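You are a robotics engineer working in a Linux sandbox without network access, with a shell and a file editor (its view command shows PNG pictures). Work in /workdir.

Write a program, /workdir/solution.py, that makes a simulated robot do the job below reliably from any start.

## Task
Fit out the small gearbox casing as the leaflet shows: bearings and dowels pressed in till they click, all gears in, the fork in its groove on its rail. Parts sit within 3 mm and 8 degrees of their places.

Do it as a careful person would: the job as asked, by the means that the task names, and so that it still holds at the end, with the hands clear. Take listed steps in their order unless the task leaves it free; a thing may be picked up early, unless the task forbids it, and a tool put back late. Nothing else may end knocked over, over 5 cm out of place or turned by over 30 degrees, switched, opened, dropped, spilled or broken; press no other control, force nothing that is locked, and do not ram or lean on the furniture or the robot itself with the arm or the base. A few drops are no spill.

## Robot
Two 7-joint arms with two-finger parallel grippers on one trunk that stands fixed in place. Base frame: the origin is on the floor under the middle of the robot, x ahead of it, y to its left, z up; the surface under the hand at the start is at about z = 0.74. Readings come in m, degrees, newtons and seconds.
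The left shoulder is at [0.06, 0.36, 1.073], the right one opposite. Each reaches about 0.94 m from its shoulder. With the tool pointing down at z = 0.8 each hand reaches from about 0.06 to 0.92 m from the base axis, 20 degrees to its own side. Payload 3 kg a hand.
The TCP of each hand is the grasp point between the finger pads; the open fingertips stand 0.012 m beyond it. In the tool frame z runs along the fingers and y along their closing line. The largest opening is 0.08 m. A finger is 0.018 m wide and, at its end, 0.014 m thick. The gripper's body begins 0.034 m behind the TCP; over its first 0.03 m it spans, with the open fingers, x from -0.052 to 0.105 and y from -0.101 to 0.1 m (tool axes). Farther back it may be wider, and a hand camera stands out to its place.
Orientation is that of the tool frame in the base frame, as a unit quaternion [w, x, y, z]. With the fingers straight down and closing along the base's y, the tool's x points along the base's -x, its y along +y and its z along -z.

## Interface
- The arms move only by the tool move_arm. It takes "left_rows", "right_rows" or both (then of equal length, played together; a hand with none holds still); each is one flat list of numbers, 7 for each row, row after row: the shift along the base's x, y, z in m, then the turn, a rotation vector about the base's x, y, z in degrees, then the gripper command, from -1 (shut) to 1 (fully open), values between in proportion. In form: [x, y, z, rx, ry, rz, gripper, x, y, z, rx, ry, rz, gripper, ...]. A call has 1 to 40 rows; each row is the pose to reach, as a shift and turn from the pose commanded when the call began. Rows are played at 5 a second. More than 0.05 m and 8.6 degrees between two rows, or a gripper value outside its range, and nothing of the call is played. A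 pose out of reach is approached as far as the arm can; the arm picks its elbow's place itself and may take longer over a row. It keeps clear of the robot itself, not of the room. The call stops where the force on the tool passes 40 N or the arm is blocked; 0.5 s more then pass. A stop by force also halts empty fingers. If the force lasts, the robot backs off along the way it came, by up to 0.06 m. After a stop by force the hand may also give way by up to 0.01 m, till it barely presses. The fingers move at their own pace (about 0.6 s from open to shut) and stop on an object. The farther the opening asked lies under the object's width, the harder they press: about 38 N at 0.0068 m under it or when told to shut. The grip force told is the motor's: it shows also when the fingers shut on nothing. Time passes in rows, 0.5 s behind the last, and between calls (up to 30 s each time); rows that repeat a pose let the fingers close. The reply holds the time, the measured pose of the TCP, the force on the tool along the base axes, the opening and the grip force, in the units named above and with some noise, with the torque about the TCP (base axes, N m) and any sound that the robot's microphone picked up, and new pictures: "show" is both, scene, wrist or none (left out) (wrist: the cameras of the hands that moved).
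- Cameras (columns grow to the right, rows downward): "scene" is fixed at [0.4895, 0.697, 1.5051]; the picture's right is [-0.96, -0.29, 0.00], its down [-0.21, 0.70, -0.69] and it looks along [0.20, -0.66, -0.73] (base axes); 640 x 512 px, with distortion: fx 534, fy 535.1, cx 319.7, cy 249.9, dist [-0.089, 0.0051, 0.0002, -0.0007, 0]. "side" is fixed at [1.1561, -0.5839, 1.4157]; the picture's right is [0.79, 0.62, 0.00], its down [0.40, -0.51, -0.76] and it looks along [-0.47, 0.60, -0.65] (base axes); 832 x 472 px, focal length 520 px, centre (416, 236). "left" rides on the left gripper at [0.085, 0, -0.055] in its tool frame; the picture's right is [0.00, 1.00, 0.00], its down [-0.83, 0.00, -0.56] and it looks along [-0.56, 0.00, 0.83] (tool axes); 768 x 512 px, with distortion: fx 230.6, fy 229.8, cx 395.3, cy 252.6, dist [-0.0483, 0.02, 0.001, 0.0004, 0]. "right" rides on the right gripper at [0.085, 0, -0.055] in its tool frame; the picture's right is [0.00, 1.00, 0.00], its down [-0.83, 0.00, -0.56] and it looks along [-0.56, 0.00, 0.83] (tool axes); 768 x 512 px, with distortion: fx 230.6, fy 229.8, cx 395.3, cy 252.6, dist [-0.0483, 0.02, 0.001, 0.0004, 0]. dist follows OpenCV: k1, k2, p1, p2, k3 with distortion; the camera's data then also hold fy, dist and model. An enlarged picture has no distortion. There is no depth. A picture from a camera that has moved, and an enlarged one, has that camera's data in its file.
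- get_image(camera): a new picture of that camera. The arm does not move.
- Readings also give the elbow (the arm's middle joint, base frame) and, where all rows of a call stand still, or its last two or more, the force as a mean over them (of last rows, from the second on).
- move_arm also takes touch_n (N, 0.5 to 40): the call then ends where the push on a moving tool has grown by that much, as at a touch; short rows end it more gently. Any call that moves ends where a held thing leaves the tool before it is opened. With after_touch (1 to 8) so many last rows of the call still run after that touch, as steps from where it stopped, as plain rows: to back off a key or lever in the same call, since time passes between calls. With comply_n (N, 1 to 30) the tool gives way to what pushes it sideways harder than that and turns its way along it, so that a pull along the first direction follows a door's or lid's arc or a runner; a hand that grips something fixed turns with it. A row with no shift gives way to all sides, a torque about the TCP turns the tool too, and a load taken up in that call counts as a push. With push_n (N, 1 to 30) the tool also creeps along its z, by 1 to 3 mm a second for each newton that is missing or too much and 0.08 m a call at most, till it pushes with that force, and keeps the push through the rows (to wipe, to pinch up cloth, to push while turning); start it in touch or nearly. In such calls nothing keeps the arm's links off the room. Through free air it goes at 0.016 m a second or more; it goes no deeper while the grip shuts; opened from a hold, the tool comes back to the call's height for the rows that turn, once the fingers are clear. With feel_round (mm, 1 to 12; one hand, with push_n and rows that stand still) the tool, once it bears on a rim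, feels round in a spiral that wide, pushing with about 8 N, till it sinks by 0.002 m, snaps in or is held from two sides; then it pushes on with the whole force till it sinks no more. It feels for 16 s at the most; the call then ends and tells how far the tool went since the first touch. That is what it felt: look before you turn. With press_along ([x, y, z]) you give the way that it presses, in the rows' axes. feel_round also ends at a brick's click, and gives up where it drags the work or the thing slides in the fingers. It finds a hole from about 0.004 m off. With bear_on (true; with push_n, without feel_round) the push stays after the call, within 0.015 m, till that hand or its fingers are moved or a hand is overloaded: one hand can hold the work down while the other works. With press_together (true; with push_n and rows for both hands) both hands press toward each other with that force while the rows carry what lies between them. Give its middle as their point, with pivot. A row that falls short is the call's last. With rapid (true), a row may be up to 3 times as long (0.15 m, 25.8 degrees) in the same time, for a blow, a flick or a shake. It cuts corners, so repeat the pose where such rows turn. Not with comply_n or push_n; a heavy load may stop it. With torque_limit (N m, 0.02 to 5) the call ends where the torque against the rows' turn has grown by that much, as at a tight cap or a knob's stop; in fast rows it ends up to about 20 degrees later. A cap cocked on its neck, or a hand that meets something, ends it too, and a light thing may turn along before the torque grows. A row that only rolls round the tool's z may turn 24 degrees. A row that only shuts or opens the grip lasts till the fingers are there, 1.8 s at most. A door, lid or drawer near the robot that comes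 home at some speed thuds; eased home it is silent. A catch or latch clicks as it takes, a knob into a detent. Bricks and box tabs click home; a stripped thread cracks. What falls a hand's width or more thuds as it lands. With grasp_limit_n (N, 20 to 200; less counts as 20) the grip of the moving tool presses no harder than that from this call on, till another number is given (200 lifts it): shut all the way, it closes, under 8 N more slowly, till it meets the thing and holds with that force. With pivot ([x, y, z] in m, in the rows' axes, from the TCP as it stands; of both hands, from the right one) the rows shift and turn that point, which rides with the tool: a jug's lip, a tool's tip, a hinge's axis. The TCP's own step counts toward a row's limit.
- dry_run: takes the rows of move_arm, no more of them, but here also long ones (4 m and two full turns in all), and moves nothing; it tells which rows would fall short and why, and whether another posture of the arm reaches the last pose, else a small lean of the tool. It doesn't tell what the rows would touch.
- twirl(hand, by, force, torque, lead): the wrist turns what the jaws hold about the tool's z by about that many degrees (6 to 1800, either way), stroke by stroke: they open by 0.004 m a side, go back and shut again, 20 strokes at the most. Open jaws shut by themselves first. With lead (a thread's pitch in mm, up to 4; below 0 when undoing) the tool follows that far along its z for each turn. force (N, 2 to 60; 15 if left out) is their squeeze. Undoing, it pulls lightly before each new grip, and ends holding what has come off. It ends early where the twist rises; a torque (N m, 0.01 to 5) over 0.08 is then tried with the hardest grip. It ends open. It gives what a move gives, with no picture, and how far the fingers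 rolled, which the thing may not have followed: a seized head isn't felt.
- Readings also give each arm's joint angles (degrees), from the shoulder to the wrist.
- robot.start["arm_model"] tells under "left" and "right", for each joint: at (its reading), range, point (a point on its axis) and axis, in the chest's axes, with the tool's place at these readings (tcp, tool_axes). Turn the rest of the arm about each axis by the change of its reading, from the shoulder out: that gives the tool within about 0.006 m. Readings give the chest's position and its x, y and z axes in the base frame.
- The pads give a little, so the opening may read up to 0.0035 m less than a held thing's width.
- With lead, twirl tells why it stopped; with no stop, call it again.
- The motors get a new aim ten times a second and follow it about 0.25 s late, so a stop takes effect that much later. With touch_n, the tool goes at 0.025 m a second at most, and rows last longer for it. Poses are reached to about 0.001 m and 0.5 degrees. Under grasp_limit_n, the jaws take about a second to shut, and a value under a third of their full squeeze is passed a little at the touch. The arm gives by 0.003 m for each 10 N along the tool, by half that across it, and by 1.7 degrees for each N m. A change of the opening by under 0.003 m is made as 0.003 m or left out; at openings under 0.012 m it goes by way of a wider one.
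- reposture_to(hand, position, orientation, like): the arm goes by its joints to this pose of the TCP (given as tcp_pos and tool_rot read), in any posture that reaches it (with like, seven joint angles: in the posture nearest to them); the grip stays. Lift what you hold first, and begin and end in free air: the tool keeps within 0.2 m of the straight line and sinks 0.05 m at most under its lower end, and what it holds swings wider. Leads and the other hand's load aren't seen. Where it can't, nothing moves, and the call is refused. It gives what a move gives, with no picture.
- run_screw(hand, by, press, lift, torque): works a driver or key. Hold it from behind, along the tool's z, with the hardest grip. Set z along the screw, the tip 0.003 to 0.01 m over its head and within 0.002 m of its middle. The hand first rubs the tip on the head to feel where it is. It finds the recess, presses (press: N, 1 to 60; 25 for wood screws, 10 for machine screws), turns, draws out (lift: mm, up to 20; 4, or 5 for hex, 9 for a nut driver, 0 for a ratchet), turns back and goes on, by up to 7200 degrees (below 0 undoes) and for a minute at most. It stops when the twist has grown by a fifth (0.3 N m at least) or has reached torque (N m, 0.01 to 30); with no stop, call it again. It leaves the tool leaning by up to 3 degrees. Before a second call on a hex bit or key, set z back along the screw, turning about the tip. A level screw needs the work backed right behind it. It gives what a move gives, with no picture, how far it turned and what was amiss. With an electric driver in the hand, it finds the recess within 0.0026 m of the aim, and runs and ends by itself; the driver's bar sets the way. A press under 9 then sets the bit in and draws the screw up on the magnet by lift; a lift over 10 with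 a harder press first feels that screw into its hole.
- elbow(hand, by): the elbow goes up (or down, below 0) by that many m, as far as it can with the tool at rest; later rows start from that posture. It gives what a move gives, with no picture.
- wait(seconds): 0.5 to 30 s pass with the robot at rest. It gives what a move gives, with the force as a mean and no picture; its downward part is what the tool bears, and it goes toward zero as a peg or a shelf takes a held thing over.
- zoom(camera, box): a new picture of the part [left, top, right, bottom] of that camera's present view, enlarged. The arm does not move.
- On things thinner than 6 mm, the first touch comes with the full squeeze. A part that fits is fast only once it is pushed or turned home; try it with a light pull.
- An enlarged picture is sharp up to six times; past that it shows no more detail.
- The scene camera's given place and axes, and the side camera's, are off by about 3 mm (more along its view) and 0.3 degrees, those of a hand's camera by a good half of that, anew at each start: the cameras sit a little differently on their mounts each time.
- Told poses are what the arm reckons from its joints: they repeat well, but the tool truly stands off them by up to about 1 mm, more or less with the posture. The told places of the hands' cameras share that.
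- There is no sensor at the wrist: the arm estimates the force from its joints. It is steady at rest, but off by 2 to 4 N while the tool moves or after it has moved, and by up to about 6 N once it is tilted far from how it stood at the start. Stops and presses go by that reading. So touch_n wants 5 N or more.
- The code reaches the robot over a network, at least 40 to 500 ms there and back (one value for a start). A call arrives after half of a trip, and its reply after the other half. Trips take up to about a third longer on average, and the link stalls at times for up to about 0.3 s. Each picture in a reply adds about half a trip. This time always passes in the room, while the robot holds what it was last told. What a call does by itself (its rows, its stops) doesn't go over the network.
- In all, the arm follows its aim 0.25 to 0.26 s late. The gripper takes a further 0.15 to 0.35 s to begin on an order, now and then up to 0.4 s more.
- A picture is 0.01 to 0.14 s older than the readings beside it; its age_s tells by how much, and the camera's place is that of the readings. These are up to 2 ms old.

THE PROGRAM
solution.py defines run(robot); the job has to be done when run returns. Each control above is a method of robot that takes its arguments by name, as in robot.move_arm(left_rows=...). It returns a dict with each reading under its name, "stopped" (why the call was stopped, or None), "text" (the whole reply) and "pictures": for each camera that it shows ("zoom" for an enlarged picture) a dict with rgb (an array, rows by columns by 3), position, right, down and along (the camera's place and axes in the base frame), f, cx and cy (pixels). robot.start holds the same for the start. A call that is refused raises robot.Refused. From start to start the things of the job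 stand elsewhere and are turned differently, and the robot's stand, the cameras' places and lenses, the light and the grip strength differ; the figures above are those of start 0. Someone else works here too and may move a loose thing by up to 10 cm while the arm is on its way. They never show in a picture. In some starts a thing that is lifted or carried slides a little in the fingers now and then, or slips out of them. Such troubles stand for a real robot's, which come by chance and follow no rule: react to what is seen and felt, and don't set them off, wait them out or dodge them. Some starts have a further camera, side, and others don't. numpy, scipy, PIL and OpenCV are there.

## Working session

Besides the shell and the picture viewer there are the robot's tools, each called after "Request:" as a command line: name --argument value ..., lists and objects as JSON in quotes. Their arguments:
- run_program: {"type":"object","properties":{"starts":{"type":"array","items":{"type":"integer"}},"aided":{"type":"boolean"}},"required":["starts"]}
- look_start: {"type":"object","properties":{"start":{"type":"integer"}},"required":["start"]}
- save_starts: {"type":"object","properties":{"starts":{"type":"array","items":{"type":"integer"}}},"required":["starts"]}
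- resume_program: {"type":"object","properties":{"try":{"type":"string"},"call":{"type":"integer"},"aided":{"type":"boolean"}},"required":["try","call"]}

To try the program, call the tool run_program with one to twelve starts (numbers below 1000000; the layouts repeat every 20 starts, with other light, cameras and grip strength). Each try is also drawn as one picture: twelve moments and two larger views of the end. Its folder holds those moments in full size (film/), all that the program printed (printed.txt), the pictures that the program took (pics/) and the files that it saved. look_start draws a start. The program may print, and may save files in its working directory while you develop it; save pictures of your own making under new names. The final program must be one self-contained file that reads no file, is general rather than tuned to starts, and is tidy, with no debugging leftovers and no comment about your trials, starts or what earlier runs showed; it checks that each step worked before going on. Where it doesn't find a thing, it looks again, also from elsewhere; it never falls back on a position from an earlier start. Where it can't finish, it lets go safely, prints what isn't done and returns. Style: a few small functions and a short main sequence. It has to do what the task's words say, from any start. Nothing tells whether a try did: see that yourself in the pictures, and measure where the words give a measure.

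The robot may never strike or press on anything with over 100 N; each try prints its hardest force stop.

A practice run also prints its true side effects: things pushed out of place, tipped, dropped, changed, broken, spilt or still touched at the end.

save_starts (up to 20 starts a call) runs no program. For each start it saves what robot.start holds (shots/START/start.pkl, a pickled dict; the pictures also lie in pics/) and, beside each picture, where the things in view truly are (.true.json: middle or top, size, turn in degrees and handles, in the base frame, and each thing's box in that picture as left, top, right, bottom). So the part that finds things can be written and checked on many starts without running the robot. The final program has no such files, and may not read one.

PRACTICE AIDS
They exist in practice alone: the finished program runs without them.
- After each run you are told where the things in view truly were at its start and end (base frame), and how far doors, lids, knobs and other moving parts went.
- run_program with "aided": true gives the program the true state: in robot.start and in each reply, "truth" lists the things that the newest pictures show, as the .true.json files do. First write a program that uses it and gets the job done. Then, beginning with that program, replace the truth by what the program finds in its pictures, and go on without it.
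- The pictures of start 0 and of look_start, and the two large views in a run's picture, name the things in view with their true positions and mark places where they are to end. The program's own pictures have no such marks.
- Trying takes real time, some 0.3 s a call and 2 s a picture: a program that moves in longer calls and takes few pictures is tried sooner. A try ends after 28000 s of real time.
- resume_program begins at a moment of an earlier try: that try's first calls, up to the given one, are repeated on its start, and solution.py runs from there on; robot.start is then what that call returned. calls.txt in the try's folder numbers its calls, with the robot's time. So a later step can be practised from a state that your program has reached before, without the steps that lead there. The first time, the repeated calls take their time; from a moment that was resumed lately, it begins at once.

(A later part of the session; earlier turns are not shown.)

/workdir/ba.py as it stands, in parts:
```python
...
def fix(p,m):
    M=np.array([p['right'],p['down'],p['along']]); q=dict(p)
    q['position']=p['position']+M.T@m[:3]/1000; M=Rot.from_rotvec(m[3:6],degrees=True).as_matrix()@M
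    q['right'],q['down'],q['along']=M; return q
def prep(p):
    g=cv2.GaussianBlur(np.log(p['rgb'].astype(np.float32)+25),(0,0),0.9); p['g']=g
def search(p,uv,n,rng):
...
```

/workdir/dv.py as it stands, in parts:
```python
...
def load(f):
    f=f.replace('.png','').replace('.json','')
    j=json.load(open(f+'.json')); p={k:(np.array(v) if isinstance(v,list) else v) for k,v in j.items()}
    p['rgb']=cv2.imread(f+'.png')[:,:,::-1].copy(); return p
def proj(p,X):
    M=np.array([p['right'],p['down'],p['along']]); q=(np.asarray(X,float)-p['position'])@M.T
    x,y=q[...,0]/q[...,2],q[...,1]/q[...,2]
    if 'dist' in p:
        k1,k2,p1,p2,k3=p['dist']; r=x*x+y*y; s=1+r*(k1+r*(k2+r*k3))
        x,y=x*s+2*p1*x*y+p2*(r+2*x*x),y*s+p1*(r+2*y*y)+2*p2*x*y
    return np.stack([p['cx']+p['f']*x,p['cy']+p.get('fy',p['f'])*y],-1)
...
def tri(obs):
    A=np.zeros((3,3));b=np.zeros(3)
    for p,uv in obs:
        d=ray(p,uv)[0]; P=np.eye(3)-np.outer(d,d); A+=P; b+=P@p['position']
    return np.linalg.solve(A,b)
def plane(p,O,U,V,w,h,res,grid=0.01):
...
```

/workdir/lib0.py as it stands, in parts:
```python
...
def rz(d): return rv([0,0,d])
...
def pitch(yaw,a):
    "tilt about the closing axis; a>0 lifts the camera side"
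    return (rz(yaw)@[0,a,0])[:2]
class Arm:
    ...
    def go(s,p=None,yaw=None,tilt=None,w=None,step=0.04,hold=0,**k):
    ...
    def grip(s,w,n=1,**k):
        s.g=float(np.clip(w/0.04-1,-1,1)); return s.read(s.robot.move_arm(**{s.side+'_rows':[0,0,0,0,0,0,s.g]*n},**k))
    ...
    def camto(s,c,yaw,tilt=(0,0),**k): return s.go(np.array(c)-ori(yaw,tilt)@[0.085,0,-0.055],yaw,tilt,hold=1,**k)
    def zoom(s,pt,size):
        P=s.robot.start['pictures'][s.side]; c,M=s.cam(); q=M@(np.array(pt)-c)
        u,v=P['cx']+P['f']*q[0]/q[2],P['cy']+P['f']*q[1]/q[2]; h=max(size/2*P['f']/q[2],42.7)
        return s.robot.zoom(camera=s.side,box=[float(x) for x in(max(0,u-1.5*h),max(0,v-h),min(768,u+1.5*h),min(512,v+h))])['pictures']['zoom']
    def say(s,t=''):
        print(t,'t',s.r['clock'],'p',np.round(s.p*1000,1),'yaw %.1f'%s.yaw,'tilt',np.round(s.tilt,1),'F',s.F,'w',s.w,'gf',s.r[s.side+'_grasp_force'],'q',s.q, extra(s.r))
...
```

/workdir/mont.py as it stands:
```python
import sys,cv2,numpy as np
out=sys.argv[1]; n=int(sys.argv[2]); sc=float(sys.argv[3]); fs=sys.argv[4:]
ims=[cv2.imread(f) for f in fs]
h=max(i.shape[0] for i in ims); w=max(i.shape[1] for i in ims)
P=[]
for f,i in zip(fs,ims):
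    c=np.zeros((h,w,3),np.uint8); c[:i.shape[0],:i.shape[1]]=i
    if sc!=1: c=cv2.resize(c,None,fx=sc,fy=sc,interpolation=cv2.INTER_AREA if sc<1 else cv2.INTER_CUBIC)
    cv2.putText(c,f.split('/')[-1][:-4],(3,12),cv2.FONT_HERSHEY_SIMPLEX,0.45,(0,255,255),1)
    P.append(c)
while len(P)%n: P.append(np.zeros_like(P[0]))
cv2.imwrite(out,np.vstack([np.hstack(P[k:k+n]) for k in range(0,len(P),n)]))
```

View /workdir/m1.png

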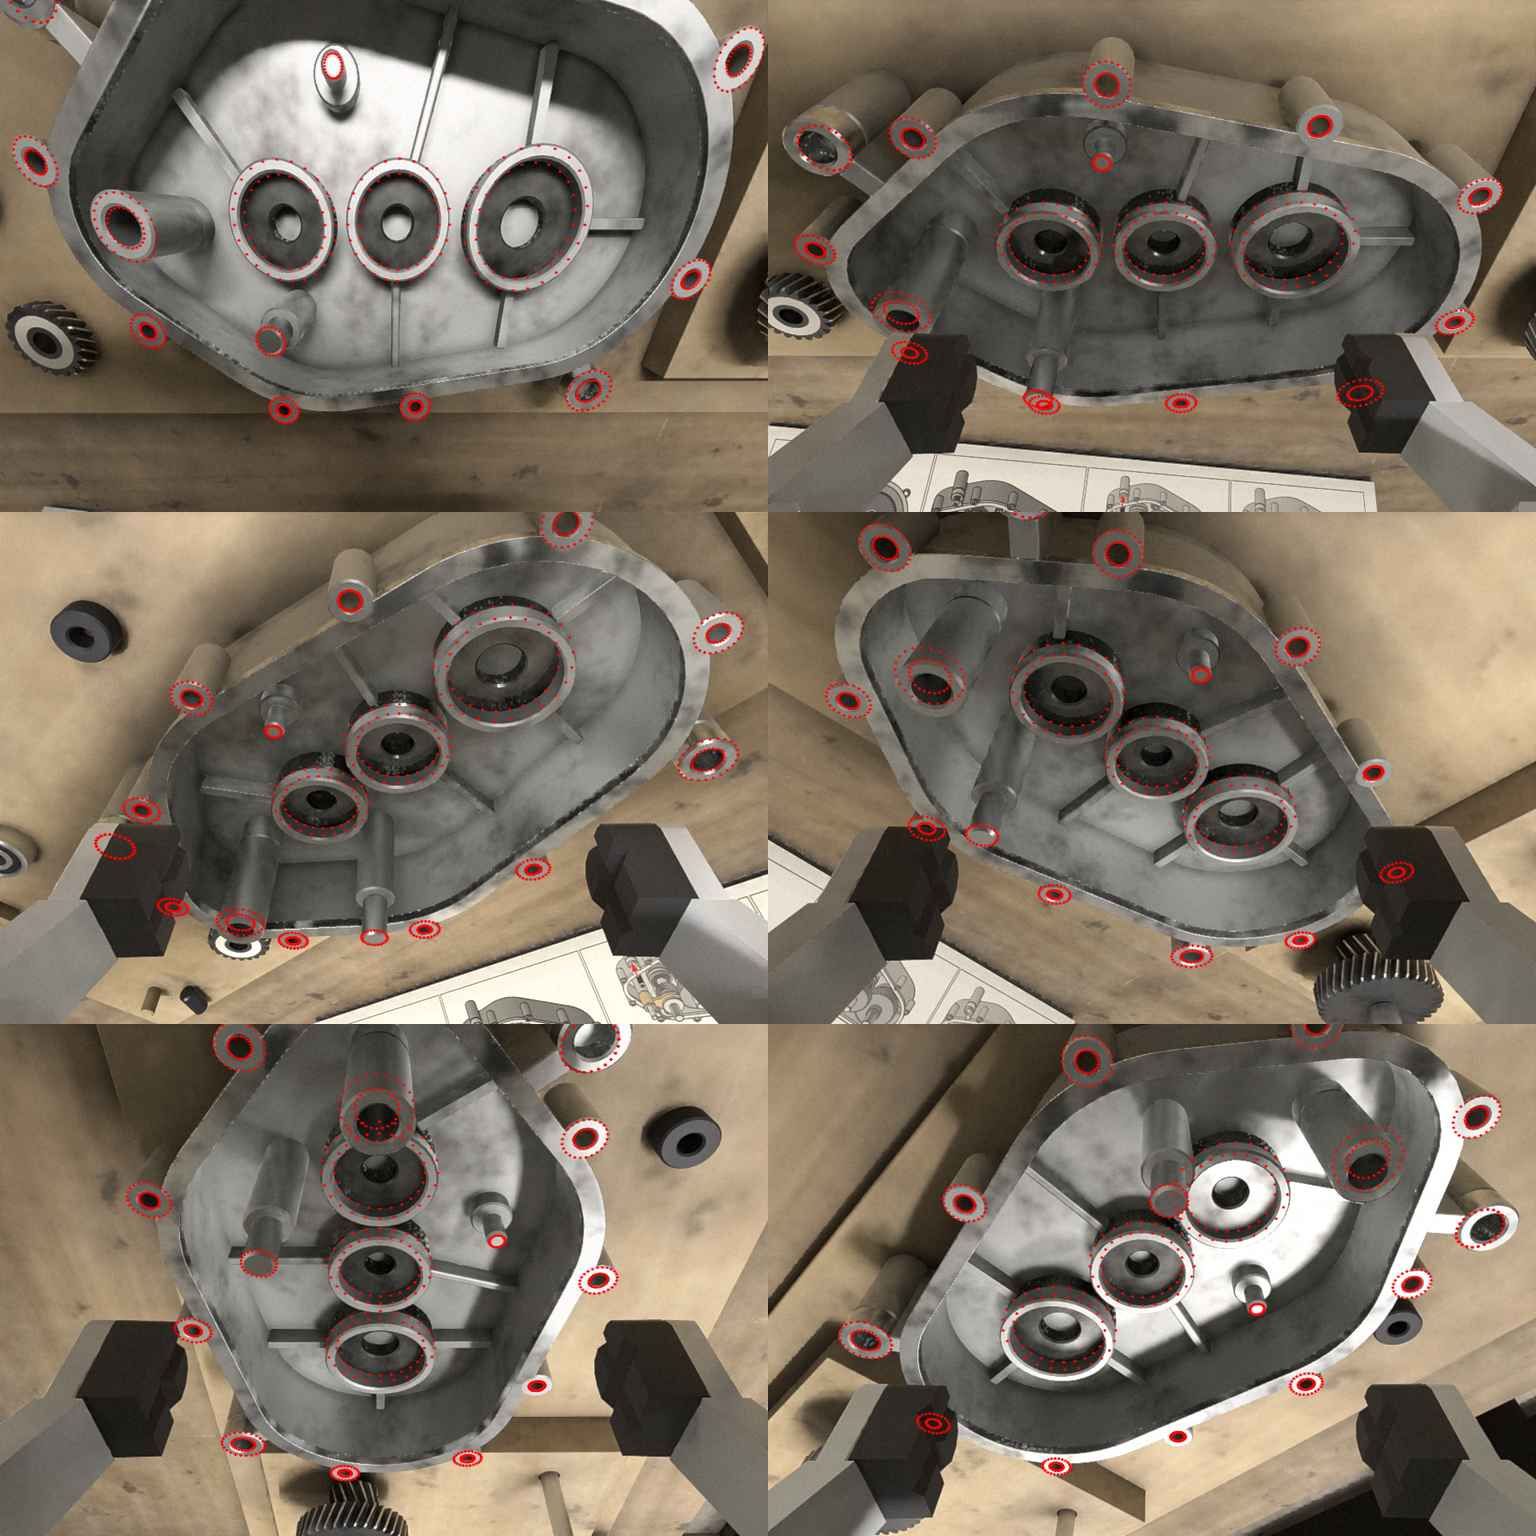

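```bash
cd /workdir; cat > ba2.py <<'E'
from ba import *
P=[load(f) for f in sorted(glob.glob('runs/004_start19/pics/*zoom.png'))[:8]]+[load('runs/003_start19/pics/%03d_zoom'%k) for k in (4,5,6,9,10,11)]
for p in P: prep(p)
O=np.array([490,-50,740.])
C={'big':[35.8,57,33,20.8,24.3],'mid':[35.8,5,33,16.8,20.3],'third':[35.8,-41,33,16.8,20.3],'rail':[36,-85.5,72,5.5,9.5],'post':[69.9,-41.3,78,4.2],'postsh':[69.9,-41.3,62,7.5],'pin':[-7.1,-17.2,40,2.6],'ped':[-7.1,-17.2,29,7.5],
   'dowA':[-20,-97.3,55.3,5.8,9.5],'dowB':[98,90.6,55.3,5.8,9.5],'f1':[35.8,57,22,8],'f2':[35.8,5,24,6.3],'f3':[35.8,-41,24,6.3]}
for i,(u,v) in enumerate([(-40,-12.9),(-28.2,47.2),(-4.5,102.4),(53,115.3),(105.4,13.1),(107.2,-47.5),(71.8,-97.2),(18.3,-114.2),(-23.6,-69.8)]): C['lug%d'%i]=[u,v,55.6,3.1,6.4]
names=list(C); m=np.load('mount19.npy'); m[1:3]-=7*np.array([.5625,-.8268])
nv=len(P); x0=np.r_[m,np.concatenate([C[k] for k in names]),np.zeros(3*nv)].astype(float); wp=np.full(len(x0),0.05); wp[1:3]=20; wp[-3*nv:]=1.5
th=np.linspace(0,2*np.pi,40,endpoint=False); cs=np.c_[np.cos(th),np.sin(th),0*th]
def pts(x):
    X=[];i=6
    for k in names:
        v=x[i:i+len(C[k])]; i+=len(v)
        for r in v[3:]: X.append((O+v[:3]+r*cs)/1000)
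    return np.array(X)
x=x0.copy(); vo=lambda x:x[-3*nv:].reshape(-1,3)/1000
for rng in (7,6,5,4,3,2.5,2,2):
    T=[]
    for p,o in zip(P,vo(x)):
        uv=proj(fix(p,x),pts(x)+o); t=np.roll(uv,-1,1)-np.roll(uv,1,1); n=np.stack([t[...,1],-t[...,0]],-1); n/=np.linalg.norm(n,axis=-1)[...,None]
        uv=uv.reshape(-1,2); n=n.reshape(-1,2); off,w=search(p,uv,n,rng); T.append((uv+off[:,None]*n,n,w))
    def res(y):
        X=pts(y).reshape(-1,3)
        return np.r_[np.concatenate([((proj(fix(p,y),X+o)-t)*n).sum(1)*w for p,(t,n,w),o in zip(P,T,vo(y))]),wp*(y-x0)]
    x=least_squares(res,x,loss='cauchy',f_scale=rng/3,max_nfev=4).x
print('mount',x[:6].round(2), 'med res',np.median(np.abs(res(x))[np.abs(res(x))>0])); i=6
for k in names: print(k,x[i:i+len(C[k])].round(2)); i+=len(C[k])
print((vo(x)*1000).round(2).tolist())
ims=[]
for p,o in list(zip(P,vo(x)))[1:7]:
    im=p['rgb'][:,:,::-1].copy()
    for u in proj(fix(p,x),pts(x)+o).reshape(-1,2)[::2]: cv2.circle(im,tuple((u*16).astype(int)),12,(0,0,255),-1,cv2.LINE_AA,4)
    ims.append(im[:440])
cv2.imwrite('m1.png',np.vstack([np.hstack(ims[k:k+2]) for k in (0,2,4)])); np.save('mount19b.npy',x[:6])
E
time python3 ba2.py
```

```text
mount [-1.29  0.4  -0.94  0.   -0.19  0.11] med res 0.34688590303878997
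big [35.89 56.59 36.28 20.22 24.17]
mid [35.84  4.89 30.92 16.35 20.78]
third [ 35.86 -41.39  31.06  16.15  20.65]
rail [ 35.9  -83.33  71.27   5.29   9.49]
post [ 69.2  -41.18  77.93   4.64]
postsh [ 69.89 -41.38  60.37   8.01]
pin [ -7.06 -17.3   40.24   2.84]
ped [ -7.1  -17.28  28.16   7.29]
dowA [-20.11 -99.32  55.23   5.23   9.51]
dowB [97.98 90.56 55.4   5.19  9.57]
f1 [36.43 57.22 21.38  7.98]
f2 [35.96  4.65 20.84  6.26]
f3 [ 35.46 -41.51  29.52   6.45]
lug0 [-40.01 -12.95  55.79   3.19   6.35]
lug1 [-28.14  47.27  55.89   3.17   6.28]
lug2 [ -4.45 102.41  55.98   3.08   6.3 ]
lug3 [ 52.98 115.24  55.83   3.06   6.69]
lug4 [105.43  13.09  55.54   3.08   6.62]
lug5 [107.15 -47.41  55.5    3.09   6.7 ]
lug6 [ 71.74 -97.13  55.46   3.1    6.67]
lug7 [  18.36 -114.17   55.63    3.07    6.35]
lug8 [-23.57 -69.84  55.59   3.16   6.51]
[[-0.3, -0.28, -0.23], [0.13, 0.06, -0.47], [0.05, -0.22, -0.22], [0.16, 0.01, 0.13], [0.04, -0.31, -0.02], [-0.03, -0.04, 0.18], [0.07, -0.03, 0.04], [-0.0, 0.19, 0.07], [-0.01, 0.06, 0.05], [0.04, 0.05, 0.16], [0.02, 0.09, 0.17], [-0.05, -0.01, -0.08], [-0.08, 0.16, 0.06], [-0.12, 0.09, -0.1]]
real	0m31.866s
user	0m45.370s
sys	0m1.999s
```

View /workdir/m1.png

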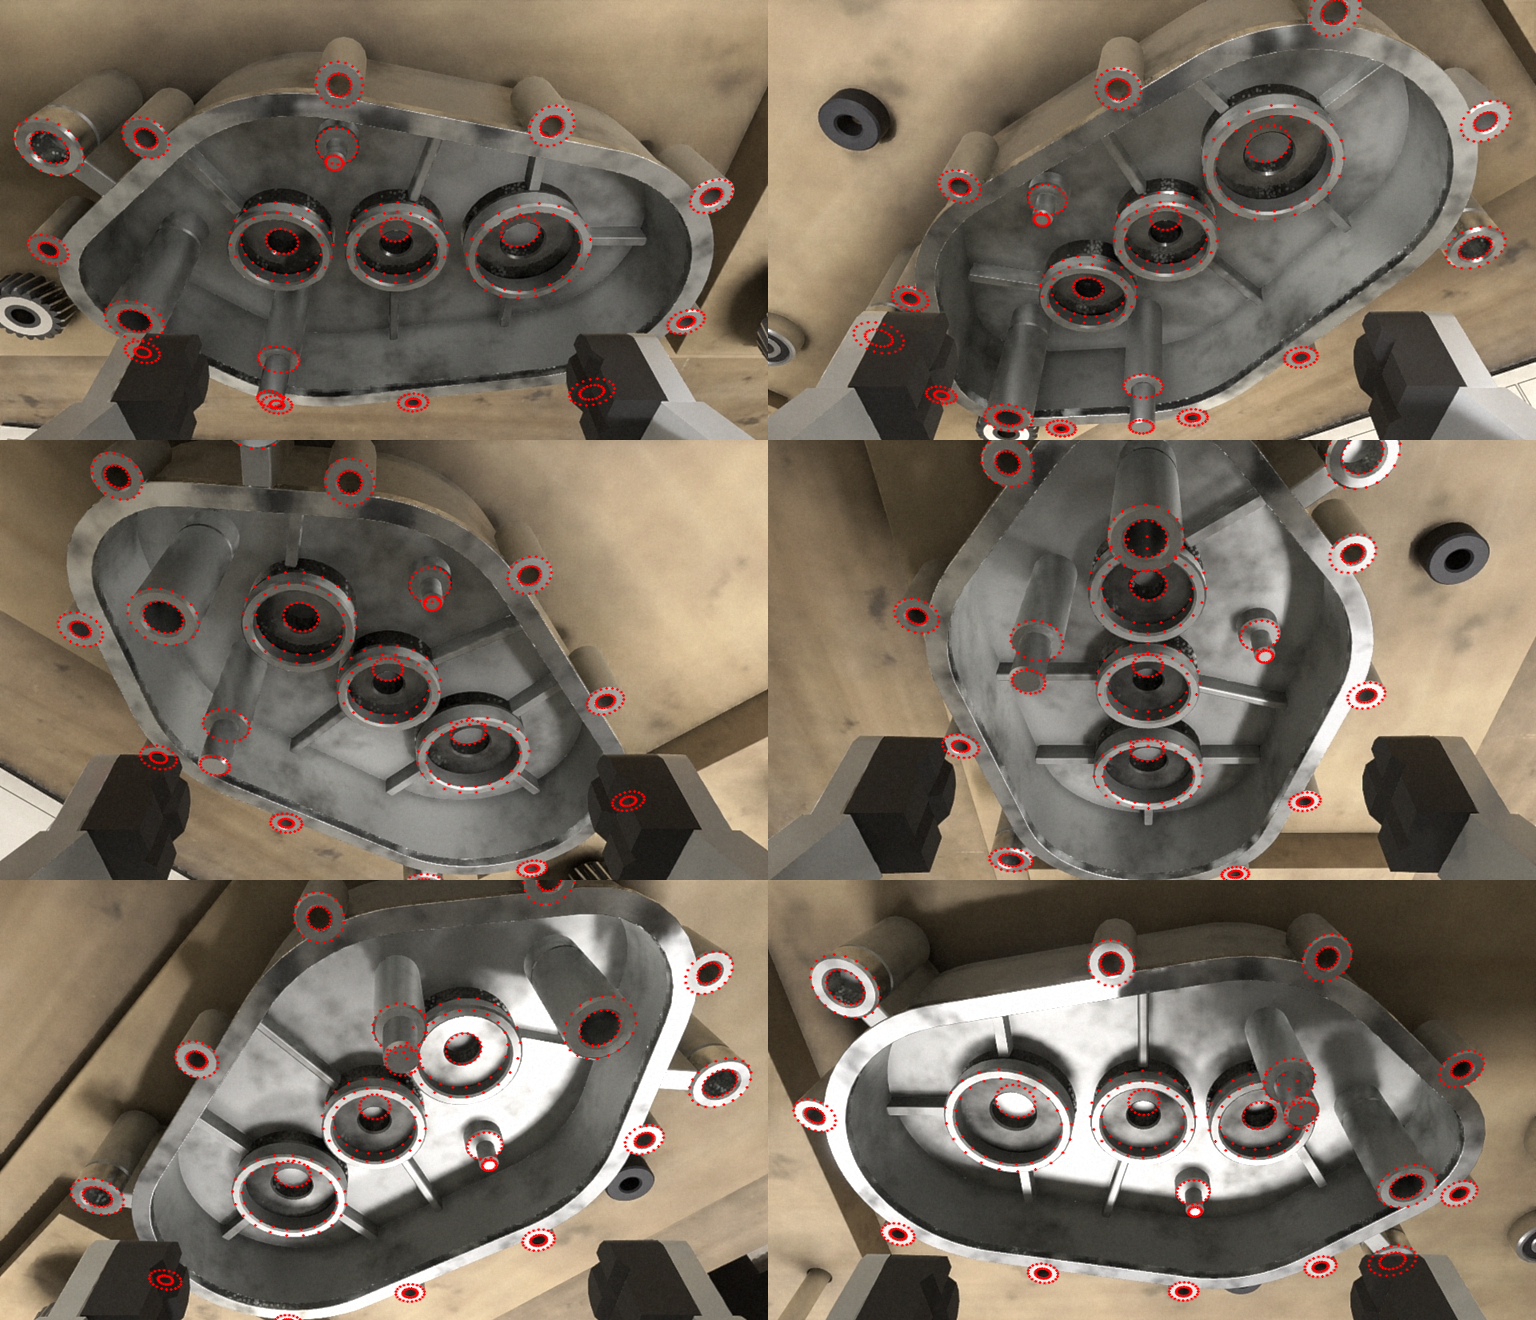

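```bash
cd /workdir
cat > solution.py <<'E'
import sys; sys.path.insert(0,'/workdir')
from lib0 import *
def run(robot):
    L,R=Arm(robot,'left'),Arm(robot,'right')
    F=np.array([0.456,-0.403,0.751])
    for yaw,pt,off in ((0,0,[0,0,.15]),(35,-10,rz(35)@[-.12,0,.07]),(125,-10,rz(125)@[-.12,0,.07]),(215,-10,rz(215)@[-.12,0,.07])):
        R.go(R.p*[1,1,0]+[0,0,0.9])
        R.go(F+[0,0,0.15],yaw,pitch(yaw,pt))
        R.camto(F+off+[0,0,0.02],yaw,pitch(yaw,pt)); R.say()
        R.zoom(F,0.07)
    R.go(R.p*[1,1,0]+[0,0,0.95])
    R.camto([0.45,-0.1,1.0],90,pitch(90,-50)); R.say()
    for c,top in (([0.379,0.263],0.823),([0.54,0.125],0.829),([0.496,0.285],0.841),([0.43,0.115],0.842)):
        L.go([*c,0.95],0,(0,0),w=0.04); L.go([*c,top-0.003]); L.grip(0,2); L.say('grip')
        L.go([*c,0.95]); L.go([0.45,0.12,1.04],hold=2); L.say()
        R.zoom([0.45,0.12,1.005],0.11)
        L.go([*c,0.95]); L.go([*c,top+0.03]); L.go([*c,top-0.004],touch_n=8); L.say('down'); L.grip(0.04); L.go([*c,0.95])
E
```

```text
(no output)
```

Request:
run_program --starts '[19]'

```text
start 19: the program ran to its end; ended at 109 s after 62 calls; force stops 0; side effects: none; picture: runs/005_start19/film.png
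truly, at the start (base frame, m): ring magnet middle [0.412, -0.097, 0.757], turned 46.0 degrees; final drive wheel middle [0.379, 0.263, 0.787], turned 59.0 degrees; two-gear layshaft middle [0.54, 0.125, 0.791], turned -90.0 degrees; reverse gear middle [0.575, -0.22, 0.758], turned -90.0 degrees; grooved drive shaft middle [0.496, 0.285, 0.79], turned -58.0 degrees; bronze selector fork middle [0.456, -0.403, 0.751], turned 35.0 degrees; selector rail middle [0.43, 0.115, 0.797], turned -90.0 degrees; red-sealed bearing middle [0.507, -0.235, 0.758], turned -19.0 degrees; small sealed bearing middle [0.393, -0.192, 0.757], turned -17.0 degrees; small sealed bearing middle [0.443, -0.248, 0.757], turned 52.0 degrees; locating dowel middle [0.602, -0.309, 0.757], turned 63.0 degrees; locating dowel middle [0.51, -0.33, 0.757], turned -111.0 degrees; casing parts board middle [0.49, -0.05, 0.756], turned -90.0 degrees; small gearbox casing middle [0.523, -0.049, 0.785], turned -90.0 degrees; gearbox leaflet middle [0.828, -0.108, 0.873], turned -100.0 degrees
truly, at the end (base frame, m): ring magnet middle [0.412, -0.097, 0.757], turned 46.0 degrees; final drive wheel middle [0.379, 0.263, 0.787], turned 59.0 degrees; two-gear layshaft middle [0.54, 0.126, 0.791], turned -90.0 degrees; reverse gear middle [0.575, -0.22, 0.758], turned -90.0 degrees; grooved drive shaft middle [0.496, 0.285, 0.79], turned -58.0 degrees; bronze selector fork middle [0.456, -0.403, 0.751], turned 35.0 degrees; selector rail middle [0.429, 0.115, 0.797], turned -90.0 degrees; red-sealed bearing middle [0.507, -0.235, 0.758], turned -19.0 degrees; small sealed bearing middle [0.393, -0.192, 0.757], turned -17.0 degrees; small sealed bearing middle [0.443, -0.248, 0.757], turned 52.0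 degrees; locating dowel middle [0.602, -0.309, 0.757], turned 63.0 degrees; locating dowel middle [0.51, -0.33, 0.757], turned -111.0 degrees; casing parts board middle [0.49, -0.05, 0.756], turned -90.0 degrees; small gearbox casing middle [0.523, -0.049, 0.785], turned -90.0 degrees; gearbox leaflet middle [0.828, -0.108, 0.873], turned -100.0 degrees
 120.5 1039.5] yaw 0.0 tilt [0. 0.] F [ 0.9 -1.1 -6.1] w 0.0173 gf 41.4 q [20.3, -13.8, 11.0, 138.5, 3.2, 55.0, 29.2] []
STOP stopped in row 1 (left hand): the force on the tool changed by as much as was asked; the commanded pose now lies on the row's line, as far along as the tool got
down t 50.9 p [379.2 263.2 820.4] yaw 0.0 tilt [0. 0.] F [-0.7 -1.  -7.3] w 0.0173 gf 42.1 q [15.7, 1.1, 1.1, 167.5, -0.1, 11.5, 16.9] ["stopped in row 1 (left hand): the force on the tool changed by as much as was asked; the commanded pose now lies on the row's line, as far along as the tool got"]
grip t 59.4 p [540.4 125.1 826.2] yaw 0.0 tilt [0. 0.] F [-0.9 -1.4 -1.5] w 0.0137 gf 42.6 q [19.7, 22.2, 5.9, 130.2, -4.7, 27.8, 29.3] []
 t 63.1 p [ 449.9  119.6 1040.2] yaw 0.0 tilt [0. 0.] F [ 1.3  0.6 -5.1] w 0.0137 gf 42.1 q [21.2, -13.4, 10.2, 138.2, 2.9, 55.1, 29.4] []
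down t 69.1 p [540.5 125.8 825.9] yaw 0.0 tilt [0. 0.] F [ 1.2  0.8 -1.5] w 0.0137 gf 42.0 q [19.2, 22.2, 6.4, 130.2, -5.2, 27.8, 29.7] []
grip t 77.4 p [496.6 285.1 838.3] yaw 0.0 tilt [ 0.  -0.1] F [-0.4 -1.3 -1.3] w 0.014 gf 41.9 q [9.2, 9.7, 0.5, 148.4, -0.1, 21.9, 9.8] []
 t 81.2 p [ 450.4  119.4 1040.6] yaw 0.0 tilt [0.  0.1] F [ 2.   0.4 -2.5] w 0.014 gf 41.6 q [18.3, -13.4, 13.0, 137.9, 3.7, 55.3, 28.8] []
STOP stopped in row 1 (left hand): the force on the tool changed by as much as was asked; the commanded pose now lies on the row's line, as far along as the tool got
down t 88.2 p [496.7 285.1 838.3] yaw 0.0 tilt [0.  0.1] F [ 1.3 -1.9 -2.5] w 0.014 gf 42.0 q [8.6, 9.7, 1.1, 148.2, -0.5, 22.1, 10.1] ["stopped in row 1 (left hand): the force on the tool changed by as much as was asked; the commanded pose now lies on the row's line, as far along as the tool got"]
grip t 97.0 p [430.4 116.  839.4] yaw 0.0 tilt [0.  0.1] F [-0.9 -0.8 -2. ] w 0.009 gf 41.7 q [18.6, 9.9, 13.8, 148.1, -6.1, 22.4, 37.8] []
 t 100.3 p [ 450.5  119.6 1040.3] yaw 0.0 tilt [0.  0.1] F [-0.6 -0.8 -2.1] w 0.009 gf 41.9 q [17.2, -13.5, 13.9, 137.9, 3.9, 55.3, 28.6] []
STOP stopped in row 1 (left hand): the force on the tool changed by as much as was asked; the commanded pose now lies on the row's line, as far along as the tool got
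down t 106.1 p [429.8 115.1 839.4] yaw 0.0 tilt [0.  0.1] F [ 0.9  0.2 -0.4] w 0.009 gf 42.2 q [17.8, 10.0, 14.6, 148.1, -6.5, 22.4, 38.2] ["stopped in row 1 (left hand): the force on the tool changed by as much as was asked; the commanded pose now lies on the row's line, as far along as the tool got"]
```

```bash
cd /workdir; R=$(ls -d runs/*|tail -1); python3 mont.py m1.png 2 0.9 $R/pics/*zoom.png; cat $R/printed.txt
```

```text
 t 5.0 p [ 540.9 -403.1  865.4] yaw 0.5 tilt [0.1 0.3] F [ 0.6 -1.8 -2. ] w 0.0799 gf 0.1 q [-1.3, 10.4, -3.7, 140.7, 1.4, 29.2, -6.5] []
 t 10.2 p [ 434.9 -417.9  802. ] yaw 35.1 tilt [ 5.6 -8. ] F [ 2.2 -1.3 -0.2] w 0.0799 gf 0.1 q [0.1, 11.3, -0.6, 157.2, 58.9, 6.8, -93.8] []
 t 17.3 p [ 470.8 -425.6  801.3] yaw 125.0 tilt [7.9 5.8] F [-0.5 -0.5 -0.5] w 0.0799 gf 0.1 q [7.4, 15.3, -15.4, 146.8, 24.6, 27.6, -155.5] []
 t 26.2 p [ 477.9 -388.3  801.3] yaw 214.7 tilt [-5.6  8.2] F [-1.1  0.5  1.5] w 0.0799 gf 0.1 q [105.0, -41.2, -114.2, 141.2, -64.2, 50.9, -172.0] []
 t 33.2 p [ 450.7   -3.4 1030.4] yaw 89.8 tilt [50.3  0.3] F [ 1.   0.4 -2.8] w 0.0799 gf 0.2 q [115.8, -36.0, -77.4, 146.0, 27.0, 14.0, -83.1] []
grip t 38.9 p [379.2 262.9 820.4] yaw 0.0 tilt [0. 0.] F [ 1.9  0.1 -1.1] w 0.0173 gf 41.7 q [15.3, 1.1, 1.6, 167.4, 0.0, 11.5, 16.9] []
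 t 44.4 p [ 448.2  120.5 1039.5] yaw 0.0 tilt [0. 0.] F [ 0.9 -1.1 -6.1] w 0.0173 gf 41.4 q [20.3, -13.8, 11.0, 138.5, 3.2, 55.0, 29.2] []
STOP stopped in row 1 (left hand): the force on the tool changed by as much as was asked; the commanded pose now lies on the row's line, as far along as the tool got
down t 50.9 p [379.2 263.2 820.4] yaw 0.0 tilt [0. 0.] F [-0.7 -1.  -7.3] w 0.0173 gf 42.1 q [15.7, 1.1, 1.1, 167.5, -0.1, 11.5, 16.9] ["stopped in row 1 (left hand): the force on the tool changed by as much as was asked; the commanded pose now lies on the row's line, as far along as the tool got"]
grip t 59.4 p [540.4 125.1 826.2] yaw 0.0 tilt [0. 0.] F [-0.9 -1.4 -1.5] w 0.0137 gf 42.6 q [19.7, 22.2, 5.9, 130.2, -4.7, 27.8, 29.3] []
 t 63.1 p [ 449.9  119.6 1040.2] yaw 0.0 tilt [0. 0.] F [ 1.3  0.6 -5.1] w 0.0137 gf 42.1 q [21.2, -13.4, 10.2, 138.2, 2.9, 55.1, 29.4] []
down t 69.1 p [540.5 125.8 825.9] yaw 0.0 tilt [0. 0.] F [ 1.2  0.8 -1.5] w 0.0137 gf 42.0 q [19.2, 22.2, 6.4, 130.2, -5.2, 27.8, 29.7] []
grip t 77.4 p [496.6 285.1 838.3] yaw 0.0 tilt [ 0.  -0.1] F [-0.4 -1.3 -1.3] w 0.014 gf 41.9 q [9.2, 9.7, 0.5, 148.4, -0.1, 21.9, 9.8] []
 t 81.2 p [ 450.4  119.4 1040.6] yaw 0.0 tilt [0.  0.1] F [ 2.   0.4 -2.5] w 0.014 gf 41.6 q [18.3, -13.4, 13.0, 137.9, 3.7, 55.3, 28.8] []
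STOP stopped in row 1 (left hand): the force on the tool changed by as much as was asked; the commanded pose now lies on the row's line, as far along as the tool got
down t 88.2 p [496.7 285.1 838.3] yaw 0.0 tilt [0.  0.1] F [ 1.3 -1.9 -2.5] w 0.014 gf 42.0 q [8.6, 9.7, 1.1, 148.2, -0.5, 22.1, 10.1] ["stopped in row 1 (left hand): the force on the tool changed by as much as was asked; the commanded pose now lies on the row's line, as far along as the tool got"]
grip t 97.0 p [430.4 116.  839.4] yaw 0.0 tilt [0.  0.1] F [-0.9 -0.8 -2. ] w 0.009 gf 41.7 q [18.6, 9.9, 13.8, 148.1, -6.1, 22.4, 37.8] []
 t 100.3 p [ 450.5  119.6 1040.3] yaw 0.0 tilt [0.  0.1] F [-0.6 -0.8 -2.1] w 0.009 gf 41.9 q [17.2, -13.5, 13.9, 137.9, 3.9, 55.3, 28.6] []
STOP stopped in row 1 (left hand): the force on the tool changed by as much as was asked; the commanded pose now lies on the row's line, as far along as the tool got
down t 106.1 p [429.8 115.1 839.4] yaw 0.0 tilt [0.  0.1] F [ 0.9  0.2 -0.4] w 0.009 gf 42.2 q [17.8, 10.0, 14.6, 148.1, -6.5, 22.4, 38.2] ["stopped in row 1 (left hand): the force on the tool changed by as much as was asked; the commanded pose now lies on the row's line, as far along as the tool got"]
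```

View /workdir/m1.png

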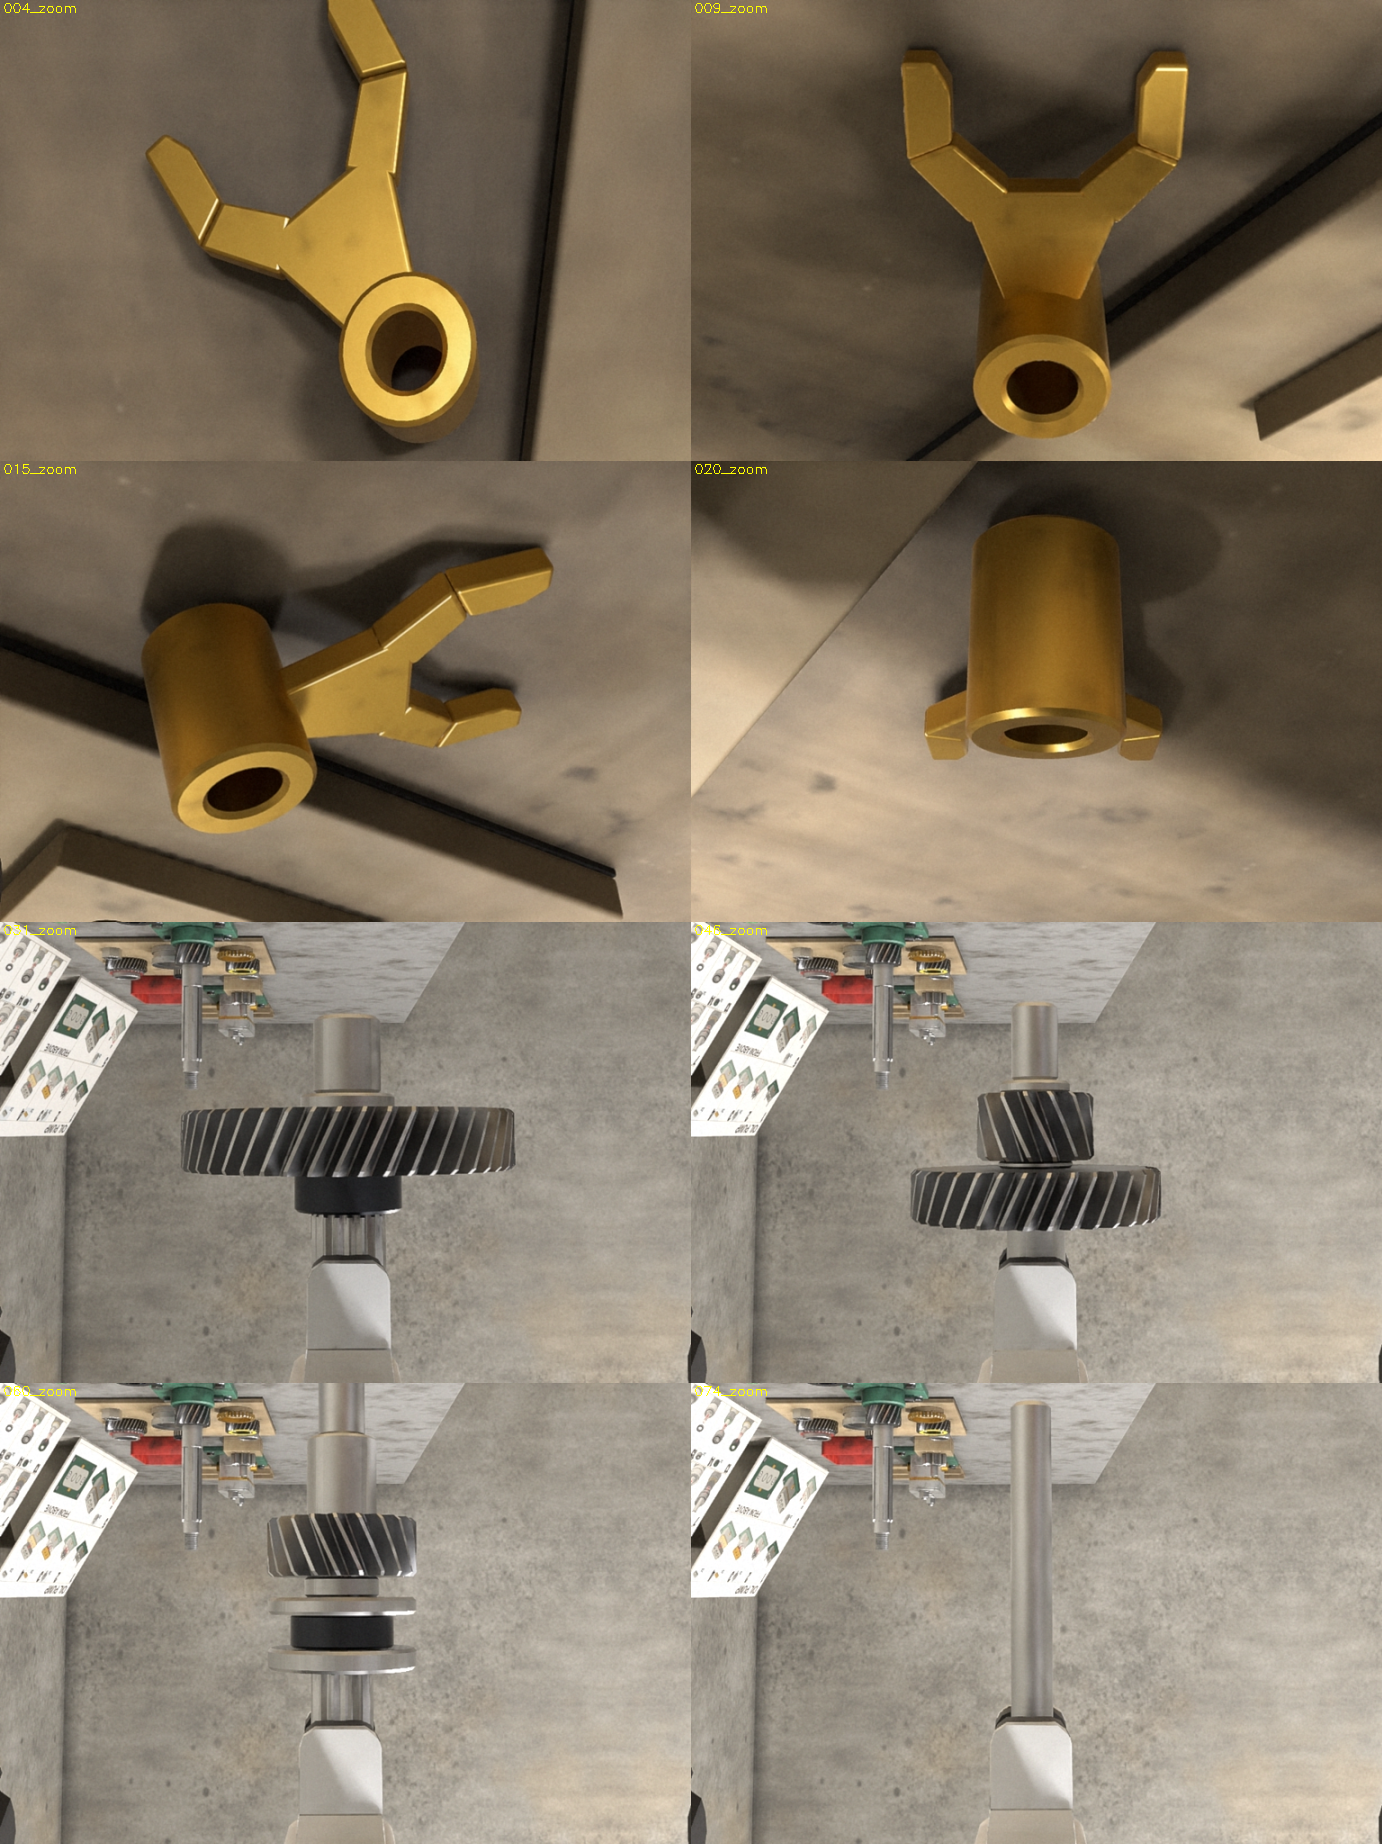

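```bash
cd /workdir; python3 - <<'E'
from ba import *
R='runs/005_start19/pics/'; m=np.load('mount19b.npy')
fs=sorted(glob.glob(R+'*zoom.png')); P=[fix(load(f),m) for f in fs]
ims=[]
for p,c,H in zip(P[4:7],[(448.2,120.5,1039.5),(449.9,119.6,1040.2),(450.4,119.4,1040.6)],(71,75,101)):
    O=np.array(c)/1000+[0,0,0.0025-H/1000]   # foot
    im=plane(p,O,[1,0,0],[0,0,1],0.09,0.21,0.00015,0.005); ims.append(np.vstack([im[:14],im[660:1330]]))
cv2.imwrite('m1.png',np.hstack(ims))
# fork
s=1/0.9
def px(i,u,v): return (P[i],((u-691*(i%2))*s,(v-461*(i//2))*s))
hub=tri([px(0,406,349),px(1,1042,386),px(2,245,791),px(3,1046,734)])
t1=tri([px(0,158,145),px(1,925,66),px(2,521,705)])
print(hub*1000,t1*1000)
a=np.radians(35); t=np.radians(18)
X=np.array([np.cos(a)*np.cos(t),np.sin(a)*np.cos(t),np.sin(t)]); Y=np.array([-np.sin(a),np.cos(a),0]); Z=np.cross(X,Y)
print('centre',(np.array([.456,-.403,.751])-hub)@np.array([X,Y,Z]).T*1000,(t1-hub)@np.array([X,Y,Z]).T*1000)
ims=[plane(P[i],hub-Z*0.0105-X*0.02,X,-Y,0.08,0.056,0.00012,0.005) for i in (0,1,2)]+[plane(P[2],hub-X*0.02,X,-Z,0.08,0.056,0.00012,0.005)]
cv2.imwrite('m2.png',np.vstack([np.hstack(ims[:2]),np.hstack(ims[2:])]))
E
```

```text
[ 468.55616699 -395.33445055  769.41268054] [ 440.67779523 -431.10548403  755.87914542]
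centre [-19.65342214   0.92267101 -12.97445408] [-45.41424137 -13.31153808   0.52598057]
```

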